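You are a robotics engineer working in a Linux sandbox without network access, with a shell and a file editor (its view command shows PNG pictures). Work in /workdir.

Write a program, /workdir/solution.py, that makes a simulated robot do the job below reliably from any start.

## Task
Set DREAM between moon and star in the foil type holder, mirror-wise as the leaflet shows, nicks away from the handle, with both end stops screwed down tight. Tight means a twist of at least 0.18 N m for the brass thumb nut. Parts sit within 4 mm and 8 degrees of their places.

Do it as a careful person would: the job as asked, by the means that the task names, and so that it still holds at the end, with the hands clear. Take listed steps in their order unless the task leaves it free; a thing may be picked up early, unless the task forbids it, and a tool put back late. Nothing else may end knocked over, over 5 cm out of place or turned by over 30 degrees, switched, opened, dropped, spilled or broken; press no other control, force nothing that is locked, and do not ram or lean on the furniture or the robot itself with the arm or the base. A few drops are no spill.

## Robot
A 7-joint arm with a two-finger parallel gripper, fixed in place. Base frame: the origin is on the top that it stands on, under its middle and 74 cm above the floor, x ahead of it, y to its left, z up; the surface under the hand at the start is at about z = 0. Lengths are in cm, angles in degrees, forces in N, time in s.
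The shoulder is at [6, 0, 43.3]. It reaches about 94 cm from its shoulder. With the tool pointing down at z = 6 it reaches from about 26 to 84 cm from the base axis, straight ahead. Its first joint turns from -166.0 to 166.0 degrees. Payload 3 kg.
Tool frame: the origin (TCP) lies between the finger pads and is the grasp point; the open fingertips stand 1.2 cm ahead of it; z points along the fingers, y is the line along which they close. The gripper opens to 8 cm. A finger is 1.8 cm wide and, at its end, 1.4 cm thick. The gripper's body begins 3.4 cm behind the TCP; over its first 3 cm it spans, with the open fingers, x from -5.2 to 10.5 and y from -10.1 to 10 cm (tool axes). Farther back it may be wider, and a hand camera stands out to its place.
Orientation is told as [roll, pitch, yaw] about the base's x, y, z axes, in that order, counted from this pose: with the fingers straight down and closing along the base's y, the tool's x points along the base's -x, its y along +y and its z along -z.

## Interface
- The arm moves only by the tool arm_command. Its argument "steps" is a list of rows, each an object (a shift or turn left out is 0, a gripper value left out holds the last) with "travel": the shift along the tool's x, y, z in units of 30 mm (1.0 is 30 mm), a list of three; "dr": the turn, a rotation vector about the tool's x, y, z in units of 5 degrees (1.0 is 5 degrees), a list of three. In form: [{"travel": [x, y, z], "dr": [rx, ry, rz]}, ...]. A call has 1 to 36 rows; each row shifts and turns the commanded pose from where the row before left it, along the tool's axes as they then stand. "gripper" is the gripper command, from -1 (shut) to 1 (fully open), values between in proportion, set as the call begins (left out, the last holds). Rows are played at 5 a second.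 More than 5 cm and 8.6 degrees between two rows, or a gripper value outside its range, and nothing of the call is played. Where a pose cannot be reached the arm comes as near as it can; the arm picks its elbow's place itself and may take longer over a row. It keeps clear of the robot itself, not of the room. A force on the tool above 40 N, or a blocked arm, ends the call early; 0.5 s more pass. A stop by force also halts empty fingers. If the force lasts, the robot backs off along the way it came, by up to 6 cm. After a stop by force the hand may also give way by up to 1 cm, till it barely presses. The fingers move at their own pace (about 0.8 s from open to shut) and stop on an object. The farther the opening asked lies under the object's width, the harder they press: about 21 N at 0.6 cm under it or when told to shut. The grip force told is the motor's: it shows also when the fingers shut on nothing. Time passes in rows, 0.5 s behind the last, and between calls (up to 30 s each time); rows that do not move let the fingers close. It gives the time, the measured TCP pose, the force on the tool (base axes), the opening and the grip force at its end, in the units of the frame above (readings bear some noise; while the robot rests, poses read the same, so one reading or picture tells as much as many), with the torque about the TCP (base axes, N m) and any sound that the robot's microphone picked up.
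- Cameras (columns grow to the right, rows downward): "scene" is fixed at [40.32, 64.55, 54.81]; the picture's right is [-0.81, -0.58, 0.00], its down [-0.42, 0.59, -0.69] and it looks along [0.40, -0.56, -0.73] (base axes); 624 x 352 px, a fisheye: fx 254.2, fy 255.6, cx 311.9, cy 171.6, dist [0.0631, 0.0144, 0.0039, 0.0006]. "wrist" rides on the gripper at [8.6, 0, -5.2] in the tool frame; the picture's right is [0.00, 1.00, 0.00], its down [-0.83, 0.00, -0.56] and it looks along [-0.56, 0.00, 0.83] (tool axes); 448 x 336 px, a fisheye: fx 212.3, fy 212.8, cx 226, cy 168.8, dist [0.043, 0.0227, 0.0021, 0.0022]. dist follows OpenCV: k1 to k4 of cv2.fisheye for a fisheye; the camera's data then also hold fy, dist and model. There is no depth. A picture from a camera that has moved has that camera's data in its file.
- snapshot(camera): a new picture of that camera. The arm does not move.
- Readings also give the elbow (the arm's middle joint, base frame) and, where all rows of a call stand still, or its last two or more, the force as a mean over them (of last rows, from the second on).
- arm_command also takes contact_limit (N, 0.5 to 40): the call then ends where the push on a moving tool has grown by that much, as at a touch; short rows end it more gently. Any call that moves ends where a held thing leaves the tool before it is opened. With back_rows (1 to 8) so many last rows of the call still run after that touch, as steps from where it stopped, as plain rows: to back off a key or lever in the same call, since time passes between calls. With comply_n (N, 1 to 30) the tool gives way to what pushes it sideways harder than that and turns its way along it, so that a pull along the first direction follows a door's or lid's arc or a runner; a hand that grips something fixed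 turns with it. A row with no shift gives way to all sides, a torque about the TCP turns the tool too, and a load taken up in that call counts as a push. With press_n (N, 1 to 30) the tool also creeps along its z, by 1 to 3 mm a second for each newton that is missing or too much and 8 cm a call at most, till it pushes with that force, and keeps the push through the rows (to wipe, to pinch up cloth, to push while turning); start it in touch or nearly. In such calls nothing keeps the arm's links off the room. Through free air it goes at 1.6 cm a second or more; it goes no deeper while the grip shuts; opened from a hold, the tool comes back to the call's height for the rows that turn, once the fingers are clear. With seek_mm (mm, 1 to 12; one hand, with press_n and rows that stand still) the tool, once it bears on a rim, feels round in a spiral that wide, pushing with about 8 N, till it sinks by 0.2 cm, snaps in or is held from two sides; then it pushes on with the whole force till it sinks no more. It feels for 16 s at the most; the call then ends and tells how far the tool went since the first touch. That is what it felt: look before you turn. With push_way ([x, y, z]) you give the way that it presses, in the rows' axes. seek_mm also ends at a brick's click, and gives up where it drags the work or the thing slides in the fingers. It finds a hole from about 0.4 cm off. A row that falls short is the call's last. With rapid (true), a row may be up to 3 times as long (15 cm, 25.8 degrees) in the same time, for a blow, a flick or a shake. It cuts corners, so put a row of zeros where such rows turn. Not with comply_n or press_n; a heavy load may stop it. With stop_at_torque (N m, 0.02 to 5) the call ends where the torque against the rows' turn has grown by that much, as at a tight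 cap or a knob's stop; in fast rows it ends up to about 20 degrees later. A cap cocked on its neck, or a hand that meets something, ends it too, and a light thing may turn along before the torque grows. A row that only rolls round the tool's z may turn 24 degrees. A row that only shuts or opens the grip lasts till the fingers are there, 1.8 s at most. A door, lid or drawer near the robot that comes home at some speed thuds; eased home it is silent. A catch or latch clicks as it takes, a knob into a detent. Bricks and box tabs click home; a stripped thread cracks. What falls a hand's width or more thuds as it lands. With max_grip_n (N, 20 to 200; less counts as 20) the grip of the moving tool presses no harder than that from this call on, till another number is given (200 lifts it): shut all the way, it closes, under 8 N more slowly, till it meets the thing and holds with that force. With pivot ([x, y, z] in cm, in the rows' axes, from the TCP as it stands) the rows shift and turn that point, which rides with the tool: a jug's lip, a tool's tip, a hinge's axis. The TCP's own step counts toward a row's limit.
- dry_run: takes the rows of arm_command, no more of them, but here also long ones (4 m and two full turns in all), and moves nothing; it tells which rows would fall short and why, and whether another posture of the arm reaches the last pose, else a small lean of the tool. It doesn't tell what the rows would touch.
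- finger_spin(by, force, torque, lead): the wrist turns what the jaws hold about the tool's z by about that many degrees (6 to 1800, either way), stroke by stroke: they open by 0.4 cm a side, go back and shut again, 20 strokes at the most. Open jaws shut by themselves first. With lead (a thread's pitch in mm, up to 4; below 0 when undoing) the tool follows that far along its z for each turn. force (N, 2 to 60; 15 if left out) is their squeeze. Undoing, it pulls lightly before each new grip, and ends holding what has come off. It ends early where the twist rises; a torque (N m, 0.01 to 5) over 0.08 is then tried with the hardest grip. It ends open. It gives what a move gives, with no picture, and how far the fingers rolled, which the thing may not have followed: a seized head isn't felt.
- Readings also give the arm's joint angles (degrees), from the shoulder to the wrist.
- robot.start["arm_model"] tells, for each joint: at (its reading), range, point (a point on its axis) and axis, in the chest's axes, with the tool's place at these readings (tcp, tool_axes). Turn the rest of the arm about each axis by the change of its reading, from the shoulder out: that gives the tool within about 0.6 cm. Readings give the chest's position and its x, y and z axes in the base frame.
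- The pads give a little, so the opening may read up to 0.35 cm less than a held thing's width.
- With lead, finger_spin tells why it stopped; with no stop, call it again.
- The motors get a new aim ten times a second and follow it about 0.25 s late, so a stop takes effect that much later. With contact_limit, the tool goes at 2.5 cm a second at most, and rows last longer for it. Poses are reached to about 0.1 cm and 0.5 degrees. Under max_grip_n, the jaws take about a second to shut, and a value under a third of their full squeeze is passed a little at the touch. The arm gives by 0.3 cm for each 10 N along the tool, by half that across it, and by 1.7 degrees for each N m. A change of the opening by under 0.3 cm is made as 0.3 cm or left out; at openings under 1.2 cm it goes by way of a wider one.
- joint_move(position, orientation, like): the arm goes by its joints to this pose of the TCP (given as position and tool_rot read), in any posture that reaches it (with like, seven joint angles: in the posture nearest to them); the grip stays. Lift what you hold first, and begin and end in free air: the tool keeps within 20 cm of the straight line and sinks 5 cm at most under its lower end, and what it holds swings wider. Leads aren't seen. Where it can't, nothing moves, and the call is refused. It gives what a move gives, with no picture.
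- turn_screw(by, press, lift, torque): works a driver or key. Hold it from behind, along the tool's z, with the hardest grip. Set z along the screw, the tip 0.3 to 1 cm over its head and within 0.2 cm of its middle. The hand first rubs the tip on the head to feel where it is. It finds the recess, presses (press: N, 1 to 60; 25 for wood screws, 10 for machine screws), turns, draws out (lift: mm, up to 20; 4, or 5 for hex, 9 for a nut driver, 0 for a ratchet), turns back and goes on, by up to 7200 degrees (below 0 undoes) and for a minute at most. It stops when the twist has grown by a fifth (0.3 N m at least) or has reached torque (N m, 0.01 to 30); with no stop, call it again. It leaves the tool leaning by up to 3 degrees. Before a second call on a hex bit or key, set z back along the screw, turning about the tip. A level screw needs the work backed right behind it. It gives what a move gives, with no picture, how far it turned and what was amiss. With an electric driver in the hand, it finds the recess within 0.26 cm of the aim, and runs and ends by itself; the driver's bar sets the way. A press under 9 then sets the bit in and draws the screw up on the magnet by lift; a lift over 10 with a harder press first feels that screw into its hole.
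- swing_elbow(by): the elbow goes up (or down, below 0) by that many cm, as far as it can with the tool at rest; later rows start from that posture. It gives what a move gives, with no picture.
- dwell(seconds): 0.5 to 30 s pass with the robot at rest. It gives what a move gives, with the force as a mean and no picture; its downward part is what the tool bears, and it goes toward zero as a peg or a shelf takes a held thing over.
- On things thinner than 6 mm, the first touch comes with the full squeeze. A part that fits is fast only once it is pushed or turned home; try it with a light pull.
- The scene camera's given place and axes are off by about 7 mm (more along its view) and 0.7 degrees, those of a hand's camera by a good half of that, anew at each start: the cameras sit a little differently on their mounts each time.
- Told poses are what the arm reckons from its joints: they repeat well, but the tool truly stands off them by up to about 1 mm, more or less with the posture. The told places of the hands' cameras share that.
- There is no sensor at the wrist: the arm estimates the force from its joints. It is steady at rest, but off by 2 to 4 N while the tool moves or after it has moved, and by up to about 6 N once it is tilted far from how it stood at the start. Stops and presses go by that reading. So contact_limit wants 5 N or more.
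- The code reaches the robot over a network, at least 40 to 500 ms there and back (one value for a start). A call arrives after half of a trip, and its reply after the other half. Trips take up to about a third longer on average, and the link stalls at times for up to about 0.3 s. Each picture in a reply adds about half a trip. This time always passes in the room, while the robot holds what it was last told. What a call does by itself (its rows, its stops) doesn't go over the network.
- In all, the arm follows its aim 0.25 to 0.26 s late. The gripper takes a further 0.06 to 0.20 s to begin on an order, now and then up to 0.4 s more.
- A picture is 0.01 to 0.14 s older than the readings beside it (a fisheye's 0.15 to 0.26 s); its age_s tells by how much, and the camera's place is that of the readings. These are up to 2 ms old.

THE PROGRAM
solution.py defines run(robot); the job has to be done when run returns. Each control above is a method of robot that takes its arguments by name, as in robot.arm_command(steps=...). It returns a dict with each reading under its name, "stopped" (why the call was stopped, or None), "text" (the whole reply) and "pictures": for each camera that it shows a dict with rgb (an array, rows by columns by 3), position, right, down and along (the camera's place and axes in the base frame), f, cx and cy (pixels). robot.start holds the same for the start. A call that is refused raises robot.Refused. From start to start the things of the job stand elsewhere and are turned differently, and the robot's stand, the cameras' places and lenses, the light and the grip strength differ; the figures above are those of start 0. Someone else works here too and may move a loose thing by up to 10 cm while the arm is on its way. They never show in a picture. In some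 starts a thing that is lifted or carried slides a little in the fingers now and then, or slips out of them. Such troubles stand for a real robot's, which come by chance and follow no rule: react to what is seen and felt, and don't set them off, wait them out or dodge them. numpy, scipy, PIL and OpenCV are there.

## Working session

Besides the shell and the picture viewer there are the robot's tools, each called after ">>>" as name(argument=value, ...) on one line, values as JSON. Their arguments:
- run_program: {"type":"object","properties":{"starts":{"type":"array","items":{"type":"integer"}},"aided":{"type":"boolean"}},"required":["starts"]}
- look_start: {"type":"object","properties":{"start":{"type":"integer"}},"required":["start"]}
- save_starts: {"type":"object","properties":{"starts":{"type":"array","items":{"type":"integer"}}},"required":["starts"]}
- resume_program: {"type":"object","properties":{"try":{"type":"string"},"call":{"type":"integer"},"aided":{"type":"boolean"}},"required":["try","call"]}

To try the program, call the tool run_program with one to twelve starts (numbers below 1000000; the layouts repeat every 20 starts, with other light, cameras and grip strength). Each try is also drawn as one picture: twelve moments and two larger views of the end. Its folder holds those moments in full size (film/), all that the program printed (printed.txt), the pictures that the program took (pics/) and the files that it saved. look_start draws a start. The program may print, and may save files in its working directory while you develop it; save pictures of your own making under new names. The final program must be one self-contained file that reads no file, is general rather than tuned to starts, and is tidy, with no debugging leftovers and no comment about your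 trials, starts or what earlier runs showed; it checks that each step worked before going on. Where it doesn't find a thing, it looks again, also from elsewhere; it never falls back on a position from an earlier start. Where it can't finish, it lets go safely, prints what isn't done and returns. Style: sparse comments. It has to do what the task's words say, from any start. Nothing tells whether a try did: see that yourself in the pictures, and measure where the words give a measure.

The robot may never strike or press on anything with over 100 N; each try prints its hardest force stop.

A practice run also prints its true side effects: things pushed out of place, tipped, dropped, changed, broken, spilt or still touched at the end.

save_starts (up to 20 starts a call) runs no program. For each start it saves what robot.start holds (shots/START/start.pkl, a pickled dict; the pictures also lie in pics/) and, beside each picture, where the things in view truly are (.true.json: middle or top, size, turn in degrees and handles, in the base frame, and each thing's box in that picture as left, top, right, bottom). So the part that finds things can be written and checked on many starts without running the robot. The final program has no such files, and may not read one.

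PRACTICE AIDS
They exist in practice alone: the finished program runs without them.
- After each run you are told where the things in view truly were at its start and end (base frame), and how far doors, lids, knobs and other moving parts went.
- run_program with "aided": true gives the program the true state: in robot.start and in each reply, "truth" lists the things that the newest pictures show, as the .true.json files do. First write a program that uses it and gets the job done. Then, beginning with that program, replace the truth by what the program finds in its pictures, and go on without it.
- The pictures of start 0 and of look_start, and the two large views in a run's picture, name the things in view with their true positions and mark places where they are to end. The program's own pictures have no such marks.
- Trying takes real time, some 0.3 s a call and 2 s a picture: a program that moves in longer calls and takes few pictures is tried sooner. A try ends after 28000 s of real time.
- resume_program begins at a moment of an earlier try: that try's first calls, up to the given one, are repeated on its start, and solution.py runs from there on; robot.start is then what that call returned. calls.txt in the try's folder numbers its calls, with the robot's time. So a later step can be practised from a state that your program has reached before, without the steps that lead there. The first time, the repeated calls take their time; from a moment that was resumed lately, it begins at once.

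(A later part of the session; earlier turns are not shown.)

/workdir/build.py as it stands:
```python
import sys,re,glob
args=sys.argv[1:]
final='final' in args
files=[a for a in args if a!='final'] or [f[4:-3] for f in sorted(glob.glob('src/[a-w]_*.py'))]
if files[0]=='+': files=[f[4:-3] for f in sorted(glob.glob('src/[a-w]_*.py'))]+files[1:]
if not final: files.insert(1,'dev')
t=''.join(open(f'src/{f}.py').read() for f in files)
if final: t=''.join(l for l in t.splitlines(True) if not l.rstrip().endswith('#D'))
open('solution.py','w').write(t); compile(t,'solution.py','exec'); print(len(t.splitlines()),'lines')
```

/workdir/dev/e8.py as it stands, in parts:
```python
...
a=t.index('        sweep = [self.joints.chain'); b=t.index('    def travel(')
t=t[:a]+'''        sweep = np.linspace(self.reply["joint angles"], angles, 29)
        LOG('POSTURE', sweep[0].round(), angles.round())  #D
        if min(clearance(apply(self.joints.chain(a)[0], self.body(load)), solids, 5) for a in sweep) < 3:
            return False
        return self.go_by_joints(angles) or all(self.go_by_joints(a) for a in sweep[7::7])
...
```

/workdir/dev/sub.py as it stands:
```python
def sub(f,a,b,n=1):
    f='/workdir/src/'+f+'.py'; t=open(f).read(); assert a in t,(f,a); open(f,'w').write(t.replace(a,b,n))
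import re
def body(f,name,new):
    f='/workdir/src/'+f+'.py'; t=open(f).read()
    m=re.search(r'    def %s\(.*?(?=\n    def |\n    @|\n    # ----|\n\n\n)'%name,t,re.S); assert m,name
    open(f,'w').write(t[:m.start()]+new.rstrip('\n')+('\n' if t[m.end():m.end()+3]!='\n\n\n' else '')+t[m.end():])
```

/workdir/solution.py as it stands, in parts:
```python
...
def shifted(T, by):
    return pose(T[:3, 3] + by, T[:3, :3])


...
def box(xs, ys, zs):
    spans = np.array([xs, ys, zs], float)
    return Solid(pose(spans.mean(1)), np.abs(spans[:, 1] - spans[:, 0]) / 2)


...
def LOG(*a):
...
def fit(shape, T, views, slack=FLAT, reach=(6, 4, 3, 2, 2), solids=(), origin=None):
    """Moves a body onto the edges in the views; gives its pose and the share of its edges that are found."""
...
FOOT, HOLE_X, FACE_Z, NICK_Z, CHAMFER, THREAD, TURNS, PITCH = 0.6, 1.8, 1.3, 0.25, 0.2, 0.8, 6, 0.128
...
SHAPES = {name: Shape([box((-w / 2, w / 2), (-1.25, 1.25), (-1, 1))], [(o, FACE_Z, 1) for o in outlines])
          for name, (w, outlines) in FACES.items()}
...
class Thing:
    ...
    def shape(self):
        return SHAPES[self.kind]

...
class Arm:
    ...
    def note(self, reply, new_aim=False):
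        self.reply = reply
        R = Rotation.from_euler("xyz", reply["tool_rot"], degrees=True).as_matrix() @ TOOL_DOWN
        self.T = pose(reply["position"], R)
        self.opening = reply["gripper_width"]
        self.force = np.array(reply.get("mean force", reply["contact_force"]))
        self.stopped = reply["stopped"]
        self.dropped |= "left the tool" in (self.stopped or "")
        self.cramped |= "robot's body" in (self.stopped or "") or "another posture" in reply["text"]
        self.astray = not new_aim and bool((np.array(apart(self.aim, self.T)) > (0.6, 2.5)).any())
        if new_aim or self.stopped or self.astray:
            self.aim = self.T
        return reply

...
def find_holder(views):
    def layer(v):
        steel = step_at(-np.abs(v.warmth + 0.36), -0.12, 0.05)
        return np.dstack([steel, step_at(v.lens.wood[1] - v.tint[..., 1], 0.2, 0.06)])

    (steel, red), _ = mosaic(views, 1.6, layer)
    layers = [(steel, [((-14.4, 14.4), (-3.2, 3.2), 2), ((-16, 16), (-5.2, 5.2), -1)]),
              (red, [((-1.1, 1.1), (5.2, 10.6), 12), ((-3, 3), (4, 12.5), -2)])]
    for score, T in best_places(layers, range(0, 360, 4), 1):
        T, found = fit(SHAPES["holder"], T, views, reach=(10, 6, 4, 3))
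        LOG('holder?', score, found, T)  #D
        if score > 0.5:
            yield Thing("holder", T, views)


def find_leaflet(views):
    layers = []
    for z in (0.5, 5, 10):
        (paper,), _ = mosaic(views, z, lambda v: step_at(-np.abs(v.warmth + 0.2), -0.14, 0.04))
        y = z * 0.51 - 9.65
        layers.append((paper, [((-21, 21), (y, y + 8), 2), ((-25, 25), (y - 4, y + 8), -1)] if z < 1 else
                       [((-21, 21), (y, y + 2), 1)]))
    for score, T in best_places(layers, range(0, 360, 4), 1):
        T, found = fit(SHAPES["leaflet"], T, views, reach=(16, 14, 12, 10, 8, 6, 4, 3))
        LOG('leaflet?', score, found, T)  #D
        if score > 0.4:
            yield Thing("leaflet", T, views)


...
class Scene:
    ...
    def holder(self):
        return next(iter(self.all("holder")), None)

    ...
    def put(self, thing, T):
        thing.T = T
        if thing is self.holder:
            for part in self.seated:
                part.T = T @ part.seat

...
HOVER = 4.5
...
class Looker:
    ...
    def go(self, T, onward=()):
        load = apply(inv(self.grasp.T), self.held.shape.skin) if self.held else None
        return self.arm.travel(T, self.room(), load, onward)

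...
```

```bash
cd /workdir && sed -n 118,165p src/a_geom.py | cut -c1-170; cut -c1-150 src/c_kit.py | sed -n 1,119p
```

```text
def drum(x, y, radius, zs):
    return Solid(pose((x, y, np.mean(zs))), (radius, radius, (zs[1] - zs[0]) / 2), True)


def clearance(P, solids, cap=3.0):
    """Least distance from the points to the solids, up to cap."""
    low, high = P.min(0), P.max(0)
    for s in solids:
        reach = np.abs(s.T[:3, :3]) @ s.half + max(cap, 0)
        a, b = s.T[:3, 3] - reach, s.T[:3, 3] + reach
        if (a < high).all() and (b > low).all():
            Q = P[P[:, 2] < b[2]]
            Q = Q[((Q > a) & (Q < b)).all(1)]
            if len(Q):
                cap = min(cap, s.distance(Q).min())
    return cap


# ---------------------------------------------------------------- the robot's own shape

TOOL_DOWN = np.diag([-1.0, 1.0, -1.0])
SHOULDER = np.array([6.0, 0.0, 43.3])
POLE = np.array([-17.5, 16.5, 0.0])
POLE_BEARING = heading(POLE - SHOULDER)
STAND = [box((-20.2, 14.4), (-22, 22), (6.2, 10)), box((-14, 10), (-16, 16), (0, 6.2)),
         drum(*POLE[:2], 3.0, (10, 120)), drum(*POLE[:2], 4.7, (10, 11.2)), drum(4, 0, 11, (10, 50))]
TABLE = box((-200, 200), (-200, 200), (-5, 0))
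MOUNT = pose((8.6, 0, -5.2), turn(Y * -34.25) @ turn(Z * 90))
HAND = [box((-2.1, 2.1), (-10.1, 10.1), (-10.5, -3.4)), box((-5.3, -3), (-1.6, 1.6), (-8, -3.9)),
        Solid(MOUNT @ pose((0, 0, -1.2)), (1.25, 1.25, 1.25)), box((2, 8), (-0.6, 0.6), (-9.5, -6.5))]
WRIST = [drum(0, 0, 4.8, (-29, -10)), box((-3, 3), (-9, 0), (-13.5, -10))]
HAND_POINTS = np.vstack([s.surface(1.0) for s in HAND] + [s.surface(2.0) for s in WRIST])


def fingers(opening):
    parts = [((-0.9, 0.9), (0, 1.4), (-0.95, 1.2)), ((-1, 1), (0.8, 2.1), (-1.6, -0.6)),
             ((-1.1, 1.1), (1.1, 2.65), (-3.4, -1.4))]
    return [box(xs, side * (opening / 2 + np.array(ys)), zs) for side in (-1, 1) for xs, ys, zs in parts]


FINGER_POINTS = np.vstack([s.surface(0.45) for s in fingers(0)[3:]])


def finger_points(opening):
    P = FINGER_POINTS + Y * opening / 2
    return np.vstack([P, P * (1, -1, 1)])
# ---------------------------------------------------------------- the kit

def arc(x, y, rx, ry, start, end):
    return [(x + rx * np.cos(a), y + ry * np.sin(a)) for a in np.radians(np.linspace(start, end, 17))]


def both_sides(half):
    return half + [(-x, y) for x, y in half[::-1] if x]


def hole(x, radius):
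    return arc(x, 0, radius, radius, 360, 0)[:-1]


# Width of each piece of type, and the outlines of its face with the nick toward -y.
FACES = {
    "star": (2.4, [[(-r * np.sin(a), r * np.cos(a) - 0.105)
                    for a, r in zip(np.radians(np.arange(0, 360, 36)), [1.105, 0.44] * 5)]]),
    "moon": (1.9, [arc(-0.22, 0, 1, 1, -124, 124) + arc(-0.64, 0, 0.83, 0.83, 95, -95)]),
    "M": (2.6, [both_sides([(0.2, -0.78), (0.68, 0.32), (0.68, -1), (1.13, -1), (1.13, 1), (0.55, 1), (0, -0.2)])]),
    "A": (2.3, [both_sides([(0.35, -0.6), (0.49, -1), (0.97, -1), (0.21, 1)]), [(0, 0.33), (0.21, -0.24), (-0.21, -0.24)]]),
    "E": (1.8, [[(-0.7, -1), (0.7, -1), (0.7, 1), (-0.7, 1), (-0.7, 0.62), (0.24, 0.62), (0.24, 0.19), (-0.54, 0.19),
                 (-0.54, -0.19), (0.24, -0.19), (0.24, -0.62), (-0.7, -0.62)]]),
    "R": (2.0, [[(-0.83, -1), (-0.33, -1), (0.2, -0.24), (0.38, -0.24), (0.38, -1), (0.83, -1), (0.83, 1)]
                + arc(-0.08, 0.38, 0.62, 0.62, 90, 248), [(0.38, 0.63), (0.38, 0.13)] + arc(-0.03, 0.38, 0.23, 0.25, 270, 90)]),
    "D": (2.15, [[(0.87, -1), (0.87, 1)] + arc(0.13, 0, 1, 1, 90, 270),
                 [(0.41, 0.62), (0.41, -0.62)] + arc(0.13, 0, 0.56, 0.62, 270, 90)]),
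    "K": (2.05, [[(-0.86, -1), (-0.36, -1), (0.39, -0.12), (0.39, -1), (0.86, -1), (0.86, 1), (0.39, 1), (0.39, 0.12),
                  (-0.3, 1), (-0.8, 1), (-0.08, 0)]]),
    "L": (1.6, [[(-0.66, -1), (0.66, -1), (0.66, 1), (0.2, 1), (0.2, -0.62), (-0.66, -0.62)]]),
    "P": (1.85, [[(0.32, -0.36), (0.32, -1), (0.76, -1), (0.76, 1)] + arc(-0.08, 0.32, 0.68, 0.68, 90, 270),
                 [(0.32, 0.62), (0.32, 0.02)] + arc(-0.04, 0.32, 0.28, 0.3, 270, 90)]),
}
LINE = ["star", "M", "A", "E", "R", "D", "moon"]
BOARD_TOP, PLATE_TOP, FLOOR, WALL_TOP, STUD_TOP, STUD_X = 1.2, 1.0, 2.4, 3.1, 3.15, 12.81
FOOT, HOLE_X, FACE_Z, NICK_Z, CHAMFER, THREAD, TURNS, PITCH = 0.6, 1.8, 1.3, 0.25, 0.2, 0.8, 6, 0.128
LINE_END = STUD_X - HOLE_X - 3.2

# Parts have their origin in the middle of their body; the holder has its own under the channel, its handle toward +y.
SHAPES = {name: Shape([box((-w / 2, w / 2), (-1.25, 1.25), (-1, 1))], [(o, FACE_Z, 1) for o in outlines])
          for name, (w, outlines) in FACES.items()}
SHAPES["stop"] = Shape([box((-3.18, 3.18), (-1.25, 1.25), (-1.3, FOOT - 1.3)), box((-3.18, -2), (-1.25, 1.25), (FOOT - 1.3, 1.26))],
                       [(hole(HOLE_X, 0.3), FOOT - 1.3, 1), (hole(HOLE_X, 0.3), -1.3, -1)])
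SHAPES["nut"] = Shape([drum(0, 0, 1.28, (-0.17, 0.86)), drum(0, 0, 0.75, (-1, -0.17))],
                      [(hole(0, 0.26), 1, 1), (hole(0, 0.26), -1, -1)])
SHAPES["holder"] = Shape(
    [box((-14.43, 14.43), (-3.18, 3.18), (0, PLATE_TOP - CHAMFER)),
     box((-7.75, 7.75), (-2.48, 2.48), (PLATE_TOP, FLOOR - CHAMFER)),
     *[box((-7.75, 7.75), (1.5 * side, 2.48 * side), (FLOOR - CHAMFER, WALL_TOP - CHAMFER)) for side in (-1, 1)],
     *[drum(STUD_X * side, 0, 0.25, (PLATE_TOP, STUD_TOP)) for side in (-1, 1)]], step=0.3,
    plain=[box((-14.2, 14.2), (-2.95, 2.95), (0.5, PLATE_TOP)), box((-7.5, 7.5), (-1.3, 1.3), (2, FLOOR)),
           *[box((-7.5, 7.5), (1.7 * side, 2.28 * side), (2, WALL_TOP)) for side in (-1, 1)],
           Solid(pose((0, 7.9, 2.1), turn(X * 90)), (1.3, 1.3, 3.1), True), box((-0.45, 0.45), (2.5, 5), (1.6, 2.6))])
SHAPES["board"] = Shape([], [(both_sides([(10.62, 11.12), (10.62, -11.12)]), BOARD_TOP, 1)], step=0.8,
                        plain=[box((-11.5, 11.5), (-12, 12), (0, BOARD_TOP))])
SHAPES["leaflet"] = Shape([], [(both_sides([(21, 5.7), (21, -9.5)]), [26.4, 0, 0, 26.4], 1)], step=2.0, channel=WARMER,
                          plain=[Solid(pose((0, -1.6, 13.0), turn(X * -30)), (21, 0.3, 15.25)), box((-20, 20), (4, 9.7), (0, 22))])
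SHAPES["brass"] = Shape([box((-1.15, 1.15), (-1.15, 1.15), (-1.15, 1.15))])
SHAPES["lump"] = Shape([drum(0, 0, 1.5, (-1.15, 1.15))])
SHAPES["black"] = Shape([drum(0, 0, 3, (-1.3, 1.3))])
CUBE_TURNS = Rotation.create_group("O").as_matrix()
RESTS = {"brass": [(0, 0, 0)], "nut": [(0, 0, 0), (180, 0, 0), (90, 0, 0)],
         "stop": [(0, 0, 0), (90, 0, 0), (-90, 0, 0), (0, -90, 0), (0, 159.3, 0)]}


def resting(kind, x, y, R, ground):
    return pose((x, y, ground - (SHAPES[kind].hull @ R[2]).min()), R)


def face_picture(kind, points):
    """1 where points in the plane of a face lie on its glyph, 0 where they do not."""
    image = np.zeros((160, 160), np.uint8)
    cv2.fillPoly(image, [np.int32(np.array(o) * 640 + 1280) for o in FACES[kind][1]], 255, shift=4)
    return sample(cv2.GaussianBlur(image / np.float32(255), (0, 0), 2.8), points[..., :2] * 40 + 80)


def lattice(half_x, half_y, step):
    ticks = [np.arange(-int(h / step), int(h / step) + 1) * step for h in (half_x, half_y)]
    return np.dstack(np.meshgrid(*ticks, [0.0]))


def face_patterns():
    """Each glyph at each heading, as weights over a square patch."""
    labels, masks, patterns = [], [], []
    for (kind, (width, _)), yaw in itertools.product(FACES.items(), range(0, 360, 8)):
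        P = lattice(1.55, 1.55, 0.1).reshape(-1, 3) @ turn(Z * yaw)
        mask = (np.abs(P[:, :2]) < (width / 2 - 0.08, 1.13)).all(1)
        pattern = face_picture(kind, P)
        labels.append((kind, yaw))
        masks.append(mask)
        patterns.append(unit((pattern - pattern[mask].mean()) * mask))
    return labels, np.float32(masks), np.float32(patterns)


FACE_LABELS, FACE_MASKS, FACE_PATTERNS = face_patterns()


class Thing:
    def __init__(self, kind, T, views=(), slack=FLAT):
        self.kind, self.T, self.views, self.slack = kind, T, list(views), slack
        self.seat = None
        self.looks = 0

    @property
    def shape(self):
        return SHAPES[self.kind]

    @property
    def place(self):
        return self.T[:3, 3]

    @property
    def solids(self):
        return self.solids_at(self.T)

    def solids_at(self, T):
        return [s.moved(T) for s in self.shape.solids]
```

```bash
cd /workdir/dev && python3 - <<'E'
from sub import *
sub('d_arm','reply["contact_force"]))\n','reply["contact_force"]))  #D\n')
sub('e_scene','''        T, found = fit(SHAPES["holder"], T, views, reach=(10, 6, 4, 3))
        LOG('holder?', score, found, T)  #D
        if score > 0.5:
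''','''        if score > 0.5:
            T, _ = fit(SHAPES["holder"], T, views, reach=(10, 6, 4, 3))
''')
sub('e_scene','''        T, found = fit(SHAPES["leaflet"], T, views, reach=(16, 14, 12, 10, 8, 6, 4, 3))
        LOG('leaflet?', score, found, T)  #D
        if score > 0.4:
''','''        if score > 0.4:
            T, _ = fit(SHAPES["leaflet"], T, views, reach=(16, 14, 12, 10, 8, 6, 4, 3))
''')
E
cd .. && python3 build.py final && awk 'length>130{print NR": "$0}' solution.py; grep -n -B3 -A8 "def edges(self, T, eye" solution.py | tail -13 | cut -c1-150
```

```text
2124 lines
496: SHAPES["stop"] = Shape([box((-3.18, 3.18), (-1.25, 1.25), (-1.3, FOOT - 1.3)), box((-3.18, -2), (-1.25, 1.25), (FOOT - 1.3, 1.26))],
511:                           plain=[Solid(pose((0, -1.6, 13.0), turn(X * -30)), (21, 0.3, 15.25)), box((-20, 20), (4, 9.7), (0, 22))])
667:         seeds = [(bearing - lag, 35, lag, 130, twist, 20, roll - twist) for lag in (-40, -20, 0, 20, 40) for twist in (-70, 0, 70)]
1726:             if all(hand_room(T, 6.2, solids) > 0.3 and strain(T) < 0.9 for T in path) and self.go(shifted(path[0], Z * HOVER), path):
1745:             self.scene.put(holder, max((fit(holder.shape, T, [view], reach=(10, 7, 4, 2)) for T in guesses), key=lambda r: r[1])[0])
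--
354-    LINES = np.array([[(0.88, 4.05, 0.97), (0.88, 4.72, 0.97)], [(0.88, 4.875, 0.8), (0.88, 4.875, -0.25)],
355-                      [(-0.8, 3.98, 0.63), (-0.4, 3.9, 1.0)]])
356-
357:    def edges(self, T, eye):
358-        lines = np.vstack([self.LINES[:, ::-1], self.LINES * (1, -1, 1)])
359-        P = np.vstack([np.linspace(a, b, 6) for a, b in lines])
360-        D = np.repeat(unit(lines[:, 0] - lines[:, 1]), 6, 0)
361-        return apply(T, P), D @ T[:3, :3].T, np.ones(len(P), bool)
362-
363-
364-def edge_errors(view, shape, T, reach, solids=()):
365-    """How far the picture's edges lie from the body's, in pixels, and how that changes with its and the camera's pose."""
```

```bash
cd /workdir/dev && python3 - <<'E'
from sub import *
sub('c_kit','(-1.3, FOOT - 1.3)), box((-3.18, -2)','(-1.3, FOOT - 1.3)),\n                        box((-3.18, -2)')
sub('c_kit','(21, 0.3, 15.25)), box(','(21, 0.3, 15.25)),\n                                 box(')
sub('d_arm','roll - twist) for lag in (-40','roll - twist)\n                 for lag in (-40')
sub('g_job','for T in path) and self.go(shifted(path[0], Z * HOVER), path):','for T in path) \\\n                    and self.go(shifted(path[0], Z * HOVER), path):')
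sub('g_job','''            self.scene.put(holder, max((fit(holder.shape, T, [view], reach=(10, 7, 4, 2)) for T in guesses), key=lambda r: r[1])[0])
''','''            fits = [fit(holder.shape, T, [view], reach=(10, 7, 4, 2)) for T in guesses]
            self.scene.put(holder, max(fits, key=lambda result: result[1])[0])
''')
E
cd .. && python3 build.py final; md5sum solution.py
```

```text
2129 lines
be7fbeb569199fd852e36bfc736a4773  solution.py
```

>>> run_program(starts=[200,201,202,203,204,205,206,207,208,209])

```text
start 200: the program ran to its end; ended at 1239 s after 822 calls; force stops 0; side effects: none; picture: runs/027_start200/film.png
truly, at the start (base frame, cm): foil type holder middle [33.0, 30.0, 1.7], turned 0.0 degrees; star ornament middle [70.0, 16.2, 1.2], turned -69.0 degrees; brass letter m middle [-0.4, 31.6, 2.4], turned -180.0 degrees; brass letter a middle [57.2, 27.2, 2.4], turned -11.0 degrees; brass letter e middle [6.6, 31.2, 2.4], turned 3.0 degrees; brass letter r middle [-4.2, 25.1, 2.4], turned -9.0 degrees; brass letter d middle [66.7, 32.6, 2.4], turned -170.0 degrees; moon ornament middle [2.8, 24.7, 2.4], turned 84.0 degrees; black end stop middle [-2.7, 42.2, 2.5], turned 45.0 degrees; black end stop middle [60.7, 41.5, 2.5], turned -5.0 degrees; brass thumb nut middle [8.1, 42.7, 2.2], turned 110.0 degrees; brass thumb nut middle [77.5, 27.4, 1.3], turned 82.0 degrees; foil type leaflet middle [33.0, 60.0, 13.3], turned 0.0 degrees; first type board middle [3.2, 32.2, 0.6], turned -3.0 degrees; brass letter k middle [9.8, 24.3, 2.4], turned -3.0 degrees; banded goose print bed socks middle [21.0, 87.0, 19.8], turned -90.0 degrees
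truly, at the end (base frame, cm): foil type holder middle [33.2, 30.2, 1.7], turned 0.0 degrees; star ornament middle [26.7, 26.3, 3.6], turned 0.0 degrees; brass letter m middle [29.2, 26.3, 3.6], turned 0.0 degrees; brass letter a middle [31.7, 26.3, 3.6], turned 0.0 degrees; brass letter e middle [33.8, 26.3, 3.6], turned -1.0 degrees; brass letter r middle [35.8, 26.3, 3.6], turned 0.0 degrees; brass letter d middle [38.0, 26.4, 3.6], turned 0.0 degrees; moon ornament middle [40.0, 26.4, 3.6], turned 1.0 degrees; black end stop middle [22.2, 26.3, 2.3], turned -180.0 degrees; black end stop middle [44.2, 26.5, 2.3], turned 0.0 degrees; brass thumb nut middle [20.5, 26.3, 2.7], turned 77.0 degrees; brass thumb nut middle [46.0, 26.4, 2.7], turned -112.0 degrees; brass letter k middle [9.8, 24.3, 2.4], turned -3.0 degrees; brass letter l middle [61.2, 33.6, 2.4], turned 178.0 degrees; brass letter p middle [64.1, 26.6, 2.4], turned -8.0 degrees; foil type leaflet middle [33.0, 60.0, 13.3], turned 0.0 degrees

start 201: the program ran to its end; ended at 1527 s after 818 calls; force stops 0; side effects: none; picture: runs/027_start201/film.png
truly, at the start (base frame, cm): foil type holder middle [18.0, 30.0, 1.7], turned 0.0 degrees; star ornament middle [61.1, 22.9, 1.2], turned 46.0 degrees; brass letter m middle [-15.6, 30.3, 2.4], turned -162.0 degrees; brass letter a middle [41.0, 26.3, 2.4], turned -19.0 degrees; brass letter e middle [-8.9, 32.2, 2.4], turned 21.0 degrees; brass letter r middle [-17.3, 23.0, 2.4], turned 9.0 degrees; brass letter d middle [49.7, 31.3, 2.4], turned -7.0 degrees; moon ornament middle [-10.5, 24.8, 2.4], turned 102.0 degrees; black end stop middle [-18.9, 37.5, 2.5], turned 15.0 degrees; black end stop middle [46.3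, 40.0, 2.5], turned -13.0 degrees; brass thumb nut middle [-9.3, 47.6, 1.3], turned -164.0 degrees; brass thumb nut middle [45.3, 47.0, 1.3], turned 169.0 degrees; foil type leaflet middle [17.1, 59.0, 13.3], turned 1.0 degrees; brass letter k middle [-3.8, 26.6, 2.4], turned 15.0 degrees; first type board middle [-12.5, 32.0, 0.6], turned 15.0 degrees; banded goose print bed socks middle [6.0, 87.0, 19.8], turned -90.0 degrees
truly, at the end (base frame, cm): foil type holder middle [18.1, 30.4, 1.7], turned 0.0 degrees; star ornament middle [11.4, 26.6, 3.6], turned 0.0 degrees; brass letter m middle [14.0, 26.5, 3.6], turned 0.0 degrees; brass letter a middle [16.4, 26.5, 3.6], turned 0.0 degrees; brass letter e middle [18.7, 26.5, 3.6], turned 0.0 degrees; brass letter r middle [20.8, 26.4, 3.6], turned 0.0 degrees; brass letter d middle [23.0, 26.4, 3.6], turned 0.0 degrees; moon ornament middle [25.0, 26.4, 3.6], turned 0.0 degrees; black end stop middle [7.0, 26.6, 2.3], turned -180.0 degrees; black end stop middle [29.1, 26.4, 2.3], turned 0.0 degrees; brass thumb nut middle [30.8, 26.4, 2.7], turned -104.0 degrees; brass thumb nut middle [5.3, 26.6, 2.7], turned 21.0 degrees; brass letter k middle [-3.8, 26.6, 2.4], turned 15.0 degrees; foil type leaflet middle [17.1, 59.0, 13.3], turned 1.0 degrees; brass letter l middle [45.9, 32.1, 2.4], turned 170.0 degrees; first type board middle [-12.5, 32.0, 0.6], turned 15.0 degrees

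start 202: the program ran to its end; ended at 1401 s after 917 calls; force stops 2, the hardest at 48 N; side effects: none; picture: runs/027_start202/film.png
truly, at the start (base frame, cm): foil type holder middle [33.0, 30.0, 1.7], turned 0.0 degrees; star ornament middle [70.5, 15.5, 1.2], turned 172.0 degrees; brass letter m middle [-1.2, 32.8, 2.4], turned 176.0 degrees; brass letter a middle [62.7, 21.0, 2.4], turned -1.0 degrees; brass letter e middle [5.8, 32.0, 2.4], turned -1.0 degrees; brass letter r middle [-5.4, 26.6, 2.4], turned -13.0 degrees; brass letter d middle [72.6, 28.6, 2.4], turned -79.0 degrees; moon ornament middle [1.5, 25.8, 2.4], turned 80.0 degrees; black end stop middle [-3.1, 39.8, 2.5], turned 86.0 degrees; black end stop middle [64.5, 35.7, 2.5], turned 80.0 degrees; brass thumb nut middle [-9.5, 42.0, 1.0], turned 93.0 degrees; brass thumb nut middle [63.2, 47.6, 1.0], turned 126.0 degrees; brass letter p middle [69.7, 21.6, 2.4], turned 2.0 degrees; brass letter l middle [65.6, 28.0, 2.4], turned -172.0 degrees
truly, at the end (base frame, cm): foil type holder middle [33.6, 30.4, 1.7], turned 0.0 degrees; star ornament middle [27.0, 26.5, 3.6], turned 0.0 degrees; brass letter m middle [29.5, 26.4, 3.6], turned 0.0 degrees; brass letter a middle [32.0, 26.5, 3.6], turned 2.0 degrees; brass letter e middle [34.1, 26.4, 3.6], turned 0.0 degrees; brass letter r middle [36.1, 26.5, 3.6], turned 1.0 degrees; brass letter d middle [38.4, 26.5, 3.6], turned 0.0 degrees; moon ornament middle [40.5, 26.6, 3.6], turned 0.0 degrees; black end stop middle [22.5, 26.3, 2.3], turned -180.0 degrees; black end stop middle [44.6, 26.6, 2.3], turned 0.0 degrees; brass thumb nut middle [20.8, 26.4, 2.7], turned 56.0 degrees; brass thumb nut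 middle [46.4, 26.5, 2.7], turned -29.0 degrees; brass letter k middle [8.5, 24.9, 2.4], turned -7.0 degrees; foil type leaflet middle [38.2, 56.6, 13.3], turned -1.0 degrees; brass letter l middle [65.6, 28.0, 2.4], turned -172.0 degrees; first type board middle [2.4, 33.2, 0.6], turned -7.0 degrees
Looking again: the moon slipped out of the fingers.

start 203: the program ran to its end; ended at 1648 s after 1042 calls; force stops 2, the hardest at 51 N; side effects: none; picture: runs/027_start203/film.png
truly, at the start (base frame, cm): foil type holder middle [28.0, 30.0, 1.7], turned 0.0 degrees; star ornament middle [44.6, 24.2, 1.2], turned 143.0 degrees; brass letter m middle [-7.6, 30.1, 2.4], turned 177.0 degrees; brass letter a middle [51.4, 23.7, 2.4], turned -6.0 degrees; brass letter e middle [-0.7, 29.4, 2.4], turned 0.0 degrees; brass letter r middle [-11.8, 23.8, 2.4], turned -12.0 degrees; brass letter d middle [61.8, 30.5, 2.4], turned -84.0 degrees; moon ornament middle [-4.8, 23.1, 2.4], turned 81.0 degrees; black end stop middle [-8.1, 38.0, 2.5], turned -6.0 degrees; black end stop middle [50.1, 40.0, 2.5], turned 127.0 degrees; brass thumb nut middle [-12.2, 48.0, 1.0], turned -141.0 degrees; brass thumb nut middle [49.3, 28.4, 2.2], turned 82.0 degrees; foil type leaflet middle [32.1, 58.2, 13.3], turned 3.0 degrees; brass letter l middle [54.8, 30.4, 2.4], turned -177.0 degrees; second type board middle [58.3, 31.3, 0.6], turned 0.0 degrees; brass letter p middle [58.4, 23.8, 2.4], turned -3.0 degrees
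truly, at the end (base frame, cm): foil type holder middle [28.0, 30.4, 1.7], turned 1.0 degrees; star ornament middle [21.4, 26.4, 3.6], turned 1.0 degrees; brass letter m middle [24.0, 26.4, 3.6], turned 1.0 degrees; brass letter a middle [26.4, 26.5, 3.6], turned 0.0 degrees; brass letter e middle [28.7, 26.5, 3.6], turned 1.0 degrees; brass letter r middle [30.7, 26.5, 3.6], turned 1.0 degrees; brass letter d middle [33.0, 26.6, 3.6], turned 1.0 degrees; moon ornament middle [35.0, 26.6, 3.6], turned 1.0 degrees; black end stop middle [17.0, 26.3, 2.3], turned -180.0 degrees; black end stop middle [39.1, 26.7, 2.3], turned 1.0 degrees; brass thumb nut middle [15.3, 26.3, 2.7], turned 33.0 degrees; brass thumb nut middle [40.8, 26.6, 2.7], turned -50.0 degrees; brass letter l middle [54.8, 30.4, 2.4], turned -177.0 degrees; brass letter k middle [2.2, 22.4, 2.4], turned -6.0 degrees; brass letter p middle [58.4, 23.8, 2.4], turned -3.0 degrees; foil type leaflet middle [32.1, 58.2, 13.3], turned 3.0 degrees
Looking again: the stop slipped out of the fingers.
Looking again: the nut slipped out of the fingers.
Looking again: the star slipped out of the fingers.
Looking again: the A slipped out of the fingers.
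Looking again: the E slipped out of the fingers.
Looking again: the D slipped out of the fingers.

start 204: the program ran to its end; ended at 1323 s after 735 calls; force stops 0; side effects: none; picture: runs/027_start204/film.png
truly, at the start (base frame, cm): foil type holder middle [18.0, 30.0, 1.7], turned 0.0 degrees; star ornament middle [38.2, 19.6, 1.2], turned 178.0 degrees; brass letter m middle [-15.8, 30.4, 2.4], turned -172.0 degrees; brass letter a middle [43.7, 27.5, 2.4], turned 115.0 degrees; brass letter e middle [-7.8, 33.0, 2.4], turned 59.0 degrees; brass letter r middle [-18.7, 23.4, 2.4], turned -1.0 degrees; brass letter d middle [54.4, 34.1, 2.4], turned -105.0 degrees; moon ornament middle [-11.8, 24.1, 2.4], turned 92.0 degrees; black end stop middle [-19.8, 36.7, 2.5], turned 141.0 degrees; black end stop middle [44.2, 40.0, 2.5], turned 0.0 degrees; brass thumb nut middle [-11.3, 39.0, 2.2], turned 152.0 degrees; brass thumb nut middle [45.2, 47.3, 1.0], turned 9.0 degrees; foil type leaflet middle [13.7, 58.9, 13.3], turned 2.0 degrees; brass letter l middle [45.5, 32.2, 2.4], turned -177.0 degrees; second type board middle [49.0, 33.0, 0.6], turned 0.0 degrees; brass letter p middle [49.0, 25.5, 2.4], turned -3.0 degrees
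truly, at the end (base frame, cm): foil type holder middle [18.1, 30.4, 1.7], turned 0.0 degrees; star ornament middle [11.5, 26.6, 3.6], turned 0.0 degrees; brass letter m middle [14.0, 26.6, 3.6], turned 0.0 degrees; brass letter a middle [16.7, 26.6, 3.6], turned 0.0 degrees; brass letter e middle [18.7, 26.6, 3.6], turned 0.0 degrees; brass letter r middle [20.7, 26.5, 3.6], turned 0.0 degrees; brass letter d middle [22.9, 26.5, 3.6], turned 0.0 degrees; moon ornament middle [25.0, 26.5, 3.6], turned 0.0 degrees; black end stop middle [7.0, 26.6, 2.3], turned 180.0 degrees; black end stop middle [29.1, 26.5, 2.3], turned -1.0 degrees; brass thumb nut middle [5.3, 26.5, 2.7], turned -62.0 degrees; brass thumb nut middle [30.8, 26.5, 2.7], turned -3.0 degrees; brass letter k middle [-4.8, 24.7, 2.4], turned 5.0 degrees; foil type leaflet middle [13.7, 58.9, 13.3], turned 2.0 degrees; brass letter l middle [45.5, 32.2, 2.4], turned -177.0 degrees; first type board middle [-12.4, 31.5, 0.6], turned 5.0 degrees

start 205: the program ran to its end; ended at 1710 s after 906 calls; force stops 0; side effects: none; picture: runs/027_start205/film.png
truly, at the start (base frame, cm): foil type holder middle [-1.4, 33.9, 1.7], turned 45.0 degrees; star ornament middle [23.2, 39.1, 1.2], turned -83.0 degrees; brass letter a middle [20.6, 45.7, 2.4], turned 41.0 degrees; brass letter e middle [-24.5, 14.7, 2.4], turned 55.0 degrees; brass letter d middle [22.9, 58.0, 2.4], turned -37.0 degrees; black end stop middle [-37.0, 11.2, 2.5], turned 179.0 degrees; black end stop middle [11.6, 57.3, 2.5], turned 47.0 degrees; brass thumb nut middle [-35.4, 24.0, 1.3], turned -130.0 degrees; brass thumb nut middle [2.7, 64.6, 1.0], turned -14.0 degrees; foil type leaflet middle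 [-21.0, 53.6, 13.3], turned 45.0 degrees; brass letter l middle [18.1, 52.9, 2.4], turned -130.0 degrees; second type board middle [20.0, 56.0, 0.6], turned 47.0 degrees; brass letter p middle [25.4, 50.8, 2.4], turned 44.0 degrees
truly, at the end (base frame, cm): foil type holder middle [-0.9, 35.1, 1.7], turned 36.0 degrees; star ornament middle [-3.9, 28.2, 3.6], turned 36.0 degrees; brass letter m middle [-1.9, 29.7, 3.6], turned 36.0 degrees; brass letter a middle [0.1, 31.1, 3.6], turned 36.0 degrees; brass letter e middle [1.8, 32.3, 3.6], turned 36.0 degrees; brass letter r middle [3.3, 33.4, 3.6], turned 36.0 degrees; brass letter d middle [5.2, 34.7, 3.6], turned 36.0 degrees; moon ornament middle [6.9, 36.0, 3.6], turned 36.0 degrees; black end stop middle [-7.5, 25.4, 2.3], turned -144.0 degrees; black end stop middle [10.3, 38.5, 2.3], turned 36.0 degrees; brass thumb nut middle [-8.9, 24.5, 2.7], turned 22.0 degrees; brass thumb nut middle [11.7, 39.5, 2.7], turned 136.0 degrees; brass letter l middle [18.1, 52.9, 2.4], turned -130.0 degrees; brass letter p middle [25.4, 50.8, 2.4], turned 44.0 degrees; foil type leaflet middle [-21.0, 53.6, 13.3], turned 45.0 degrees; second type board middle [20.0, 56.0, 0.6], turned 47.0 degrees

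start 206: the program ran to its end; ended at 1783 s after 1145 calls; force stops 0; side effects: none; picture: runs/027_start206/film.png
truly, at the start (base frame, cm): foil type holder middle [28.0, 30.0, 1.7], turned 0.0 degrees; star ornament middle [54.5, 16.5, 1.2], turned -59.0 degrees; brass letter m middle [-7.8, 29.7, 2.4], turned -27.0 degrees; brass letter a middle [58.8, 24.1, 2.4], turned 147.0 degrees; brass letter e middle [-2.5, 28.8, 2.4], turned -1.0 degrees; brass letter r middle [-13.8, 23.5, 2.4], turned -13.0 degrees; brass letter d middle [65.0, 31.0, 2.4], turned -80.0 degrees; moon ornament middle [-6.8, 22.6, 2.4], turned 80.0 degrees; black end stop middle [-9.2, 39.7, 2.5], turned 139.0 degrees; black end stop middle [59.2, 39.2, 2.5], turned 1.0 degrees; brass thumb nut middle [-3.0, 35.1, 2.2], turned -26.0 degrees; brass thumb nut middle [56.5, 30.3, 2.2], turned -158.0 degrees; foil type leaflet middle [27.1, 56.9, 13.3], turned 1.0 degrees; dollar coin middle [3.0, 79.0, 18.1], turned -90.0 degrees; brass letter k middle [0.1, 21.7, 2.4], turned -7.0 degrees; first type board middle [-5.8, 30.0, 0.6], turned -7.0 degrees
truly, at the end (base frame, cm): foil type holder middle [28.3, 30.3, 1.7], turned 0.0 degrees; star ornament middle [21.7, 26.5, 3.6], turned 0.0 degrees; brass letter m middle [24.2, 26.4, 3.6], turned 0.0 degrees; brass letter a middle [26.7, 26.4, 3.6], turned 0.0 degrees; brass letter e middle [28.8, 26.4, 3.6], turned 0.0 degrees; brass letter r middle [30.9, 26.4, 3.6], turned 0.0 degrees; brass letter d middle [33.1, 26.4, 3.6], turned 0.0 degrees; moon ornament middle [35.2, 26.4, 3.6], turned 0.0 degrees; black end stop middle [17.3, 26.4, 2.3], turned 179.0 degrees; black end stop middle [39.3,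 26.3, 2.3], turned 0.0 degrees; brass thumb nut middle [15.6, 26.5, 2.7], turned 35.0 degrees; brass thumb nut middle [41.1, 26.3, 2.7], turned -161.0 degrees; foil type leaflet middle [27.1, 56.9, 13.3], turned 1.0 degrees; brass letter k middle [0.1, 21.7, 2.4], turned -7.0 degrees; brass letter l middle [60.7, 31.5, 2.4], turned -176.0 degrees; brass letter p middle [64.3, 24.9, 2.4], turned -2.0 degrees
Looking again: the R slipped out of the fingers.

start 207: the program ran to its end; ended at 1370 s after 752 calls; force stops 0; side effects: none; picture: runs/027_start207/film.png
truly, at the start (base frame, cm): foil type holder middle [43.0, 30.0, 1.7], turned 0.0 degrees; star ornament middle [79.6, 15.5, 1.2], turned -154.0 degrees; brass letter m middle [8.9, 30.4, 2.4], turned 178.0 degrees; brass letter a middle [68.2, 25.0, 2.4], turned 2.0 degrees; brass letter e middle [15.9, 29.8, 2.4], turned 1.0 degrees; brass letter r middle [4.9, 24.0, 2.4], turned -11.0 degrees; brass letter d middle [77.6, 33.1, 2.4], turned -76.0 degrees; moon ornament middle [11.8, 23.4, 2.4], turned 82.0 degrees; black end stop middle [8.2, 38.3, 2.5], turned -5.0 degrees; black end stop middle [65.4, 40.2, 2.5], turned -141.0 degrees; brass thumb nut middle [1.0, 45.1, 1.0], turned -147.0 degrees; brass thumb nut middle [76.6, 44.8, 2.2], turned 150.0 degrees; brass letter l middle [70.7, 32.1, 2.4], turned -169.0 degrees; foil type leaflet middle [41.9, 60.1, 13.3], turned 1.0 degrees; brass letter p middle [75.1, 26.0, 2.4], turned 5.0 degrees; second type board middle [74.0, 33.4, 0.6], turned 8.0 degrees
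truly, at the end (base frame, cm): foil type holder middle [43.0, 29.9, 1.7], turned 0.0 degrees; star ornament middle [36.4, 26.0, 3.6], turned 0.0 degrees; brass letter m middle [39.0, 26.0, 3.6], turned 1.0 degrees; brass letter a middle [41.5, 26.0, 3.6], turned 0.0 degrees; brass letter e middle [43.5, 26.0, 3.6], turned 0.0 degrees; brass letter r middle [45.4, 26.0, 3.6], turned 0.0 degrees; brass letter d middle [47.6, 25.9, 3.6], turned -1.0 degrees; moon ornament middle [49.9, 26.0, 3.6], turned -1.0 degrees; black end stop middle [32.0, 25.9, 2.3], turned 180.0 degrees; black end stop middle [54.1, 26.0, 2.3], turned 0.0 degrees; brass thumb nut middle [30.3, 25.9, 2.7], turned 73.0 degrees; brass thumb nut middle [55.8, 26.0, 2.7], turned 47.0 degrees; brass letter k middle [18.8, 22.9, 2.4], turned -5.0 degrees; first type board middle [12.4, 30.9, 0.6], turned -5.0 degrees; foil type leaflet middle [41.9, 60.1, 13.3], turned 1.0 degrees; brass letter l middle [70.7, 32.1, 2.4], turned -169.0 degrees

start 208: the program ran to its end; ended at 1745 s after 1117 calls; force stops 0; side effects: none; picture: runs/027_start208/film.png
truly, at the start (base frame, cm): foil type holder middle [33.0, 30.0, 1.7], turned 0.0 degrees; star ornament middle [63.2, 17.3, 1.2], turned -87.0 degrees; brass letter m middle [-3.2, 30.7, 2.4], turned 179.0 degrees; brass letter a middle [57.0, 25.5, 2.4], turned -6.0 degrees; brass letter e middle [2.4, 31.2, 2.4], turned -104.0 degrees; brass letter r middle [-7.1, 24.3, 2.4], turned -10.0 degrees; brass letter d middle [67.5, 32.2, 2.4], turned -84.0 degrees; moon ornament middle [-0.1, 23.8, 2.4], turned 83.0 degrees; black end stop middle [-6.1, 40.1, 2.5], turned 114.0 degrees; black end stop middle [59.2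, 40.0, 2.5], turned 0.0 degrees; brass thumb nut middle [-2.6, 48.5, 1.0], turned -154.0 degrees; brass thumb nut middle [77.8, 43.7, 1.0], turned -71.0 degrees; foil type leaflet middle [36.2, 60.0, 13.3], turned 0.0 degrees; brass letter l middle [60.5, 32.2, 2.4], turned -177.0 degrees; second type board middle [64.0, 33.0, 0.6], turned 0.0 degrees; brass letter p middle [64.0, 25.5, 2.4], turned -3.0 degrees
truly, at the end (base frame, cm): foil type holder middle [33.3, 30.5, 1.7], turned -1.0 degrees; star ornament middle [26.7, 26.7, 3.6], turned -1.0 degrees; brass letter m middle [29.2, 26.7, 3.6], turned -1.0 degrees; brass letter a middle [31.7, 26.7, 3.6], turned -1.0 degrees; brass letter e middle [33.9, 26.6, 3.6], turned -1.0 degrees; brass letter r middle [35.8, 26.5, 3.6], turned -1.0 degrees; brass letter d middle [38.0, 26.5, 3.6], turned -1.0 degrees; moon ornament middle [40.1, 26.5, 3.6], turned 1.0 degrees; black end stop middle [22.3, 26.8, 2.3], turned 179.0 degrees; black end stop middle [44.4, 26.6, 2.3], turned -1.0 degrees; brass thumb nut middle [20.5, 26.8, 2.7], turned 56.0 degrees; brass thumb nut middle [46.1, 26.5, 2.7], turned -19.0 degrees; brass letter k middle [6.9, 23.4, 2.4], turned -4.0 degrees; brass letter l middle [60.5, 32.2, 2.4], turned -177.0 degrees; foil type leaflet middle [36.2, 60.0, 13.3], turned 0.0 degrees; brass letter p middle [64.0, 25.5, 2.4], turned -3.0 degrees
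truly, parts that move: samples drawer slides from 0 (shut) to 446 (open) mm: 0 at the start, 0 to 0 on the way, 0 at the end
Looking again: the stop slipped out of the fingers.
Looking again: the nut slipped out of the fingers.
Looking again: the M slipped out of the fingers.
Looking again: the A slipped out of the fingers.
Looking again: the A slipped out of the fingers.
Looking again: the D slipped out of the fingers.
Looking again: the R slipped out of the fingers.

start 209: the program ran to its end; ended at 1366 s after 931 calls; force stops 1, the hardest at 40 N; side effects: none; picture: runs/027_start209/film.png
truly, at the start (base frame, cm): foil type holder middle [33.0, 30.0, 1.7], turned 0.0 degrees; star ornament middle [56.0, 19.1, 1.2], turned -33.0 degrees; brass letter m middle [-3.6, 32.9, 2.4], turned -179.0 degrees; brass letter a middle [57.7, 26.0, 2.4], turned -9.0 degrees; brass letter e middle [3.4, 32.7, 2.4], turned 4.0 degrees; brass letter r middle [-7.3, 26.3, 2.4], turned -8.0 degrees; brass letter d middle [68.5, 32.2, 2.4], turned -87.0 degrees; moon ornament middle [-0.3, 26.1, 2.4], turned 85.0 degrees; black end stop middle [-7.2, 41.7, 2.5], turned -174.0 degrees; black end stop middle [60.6, 40.4, 2.5], turned -3.0 degrees; brass thumb nut middle [3.4, 40.9, 2.2], turned 64.0 degrees; brass thumb nut middle [76.4, 36.7, 2.2], turned 15.0 degrees; brass letter k middle [6.7, 25.9, 2.4], turned -2.0 degrees; foil type leaflet middle [32.4, 59.1, 13.3], turned 3.0 degrees; first type board middle [-0.1, 33.6, 0.6], turned -2.0 degrees
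truly, at the end (base frame, cm): foil type holder middle [33.4, 30.1, 1.7], turned 0.0 degrees; star ornament middle [26.7, 26.2, 3.6], turned 0.0 degrees; brass letter m middle [29.3, 26.3, 3.6], turned 0.0 degrees; brass letter a middle [31.8, 26.2, 3.6], turned 0.0 degrees; brass letter e middle [33.8, 26.2, 3.6], turned 0.0 degrees; brass letter r middle [35.8, 26.2, 3.6], turned 0.0 degrees; brass letter d middle [38.0, 26.3, 3.6], turned 0.0 degrees; moon ornament middle [40.1, 26.3, 3.6], turned 0.0 degrees; black end stop middle [22.3, 26.2, 2.3], turned 180.0 degrees; black end stop middle [44.4, 26.2, 2.3], turned 0.0 degrees; brass thumb nut middle [20.6, 26.2, 2.7], turned 130.0 degrees; brass thumb nut middle [46.1, 26.2, 2.7], turned 112.0 degrees; brass letter k middle [6.7, 25.9, 2.4], turned -2.0 degrees; brass letter l middle [61.5, 32.5, 2.4], turned -180.0 degrees; brass letter p middle [64.7, 25.6, 2.4], turned -6.0 degrees; foil type leaflet middle [32.4, 59.1, 13.3], turned 3.0 degrees
```

```bash
cd /workdir && cp solution.py final_be7f.py; ls runs/027_start208/film | tail -4; python3 -c "
import cv2
im=cv2.imread('runs/027_start208/film.png'); print(im.shape)
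h=im.shape[0]; c=im[int(h*0.58):]; s=1100/c.shape[1]
cv2.imwrite('v/a.png',cv2.resize(c,None,fx=s,fy=s,interpolation=cv2.INTER_AREA))"; ls runs/027_start208/pics | tail -4
```

```text
08_1031s.png
09_1207s.png
10_1488s.png
11_1745s.png
(1000, 1280, 3)
995_wrist.json
995_wrist.png
999_wrist.json
999_wrist.png
```

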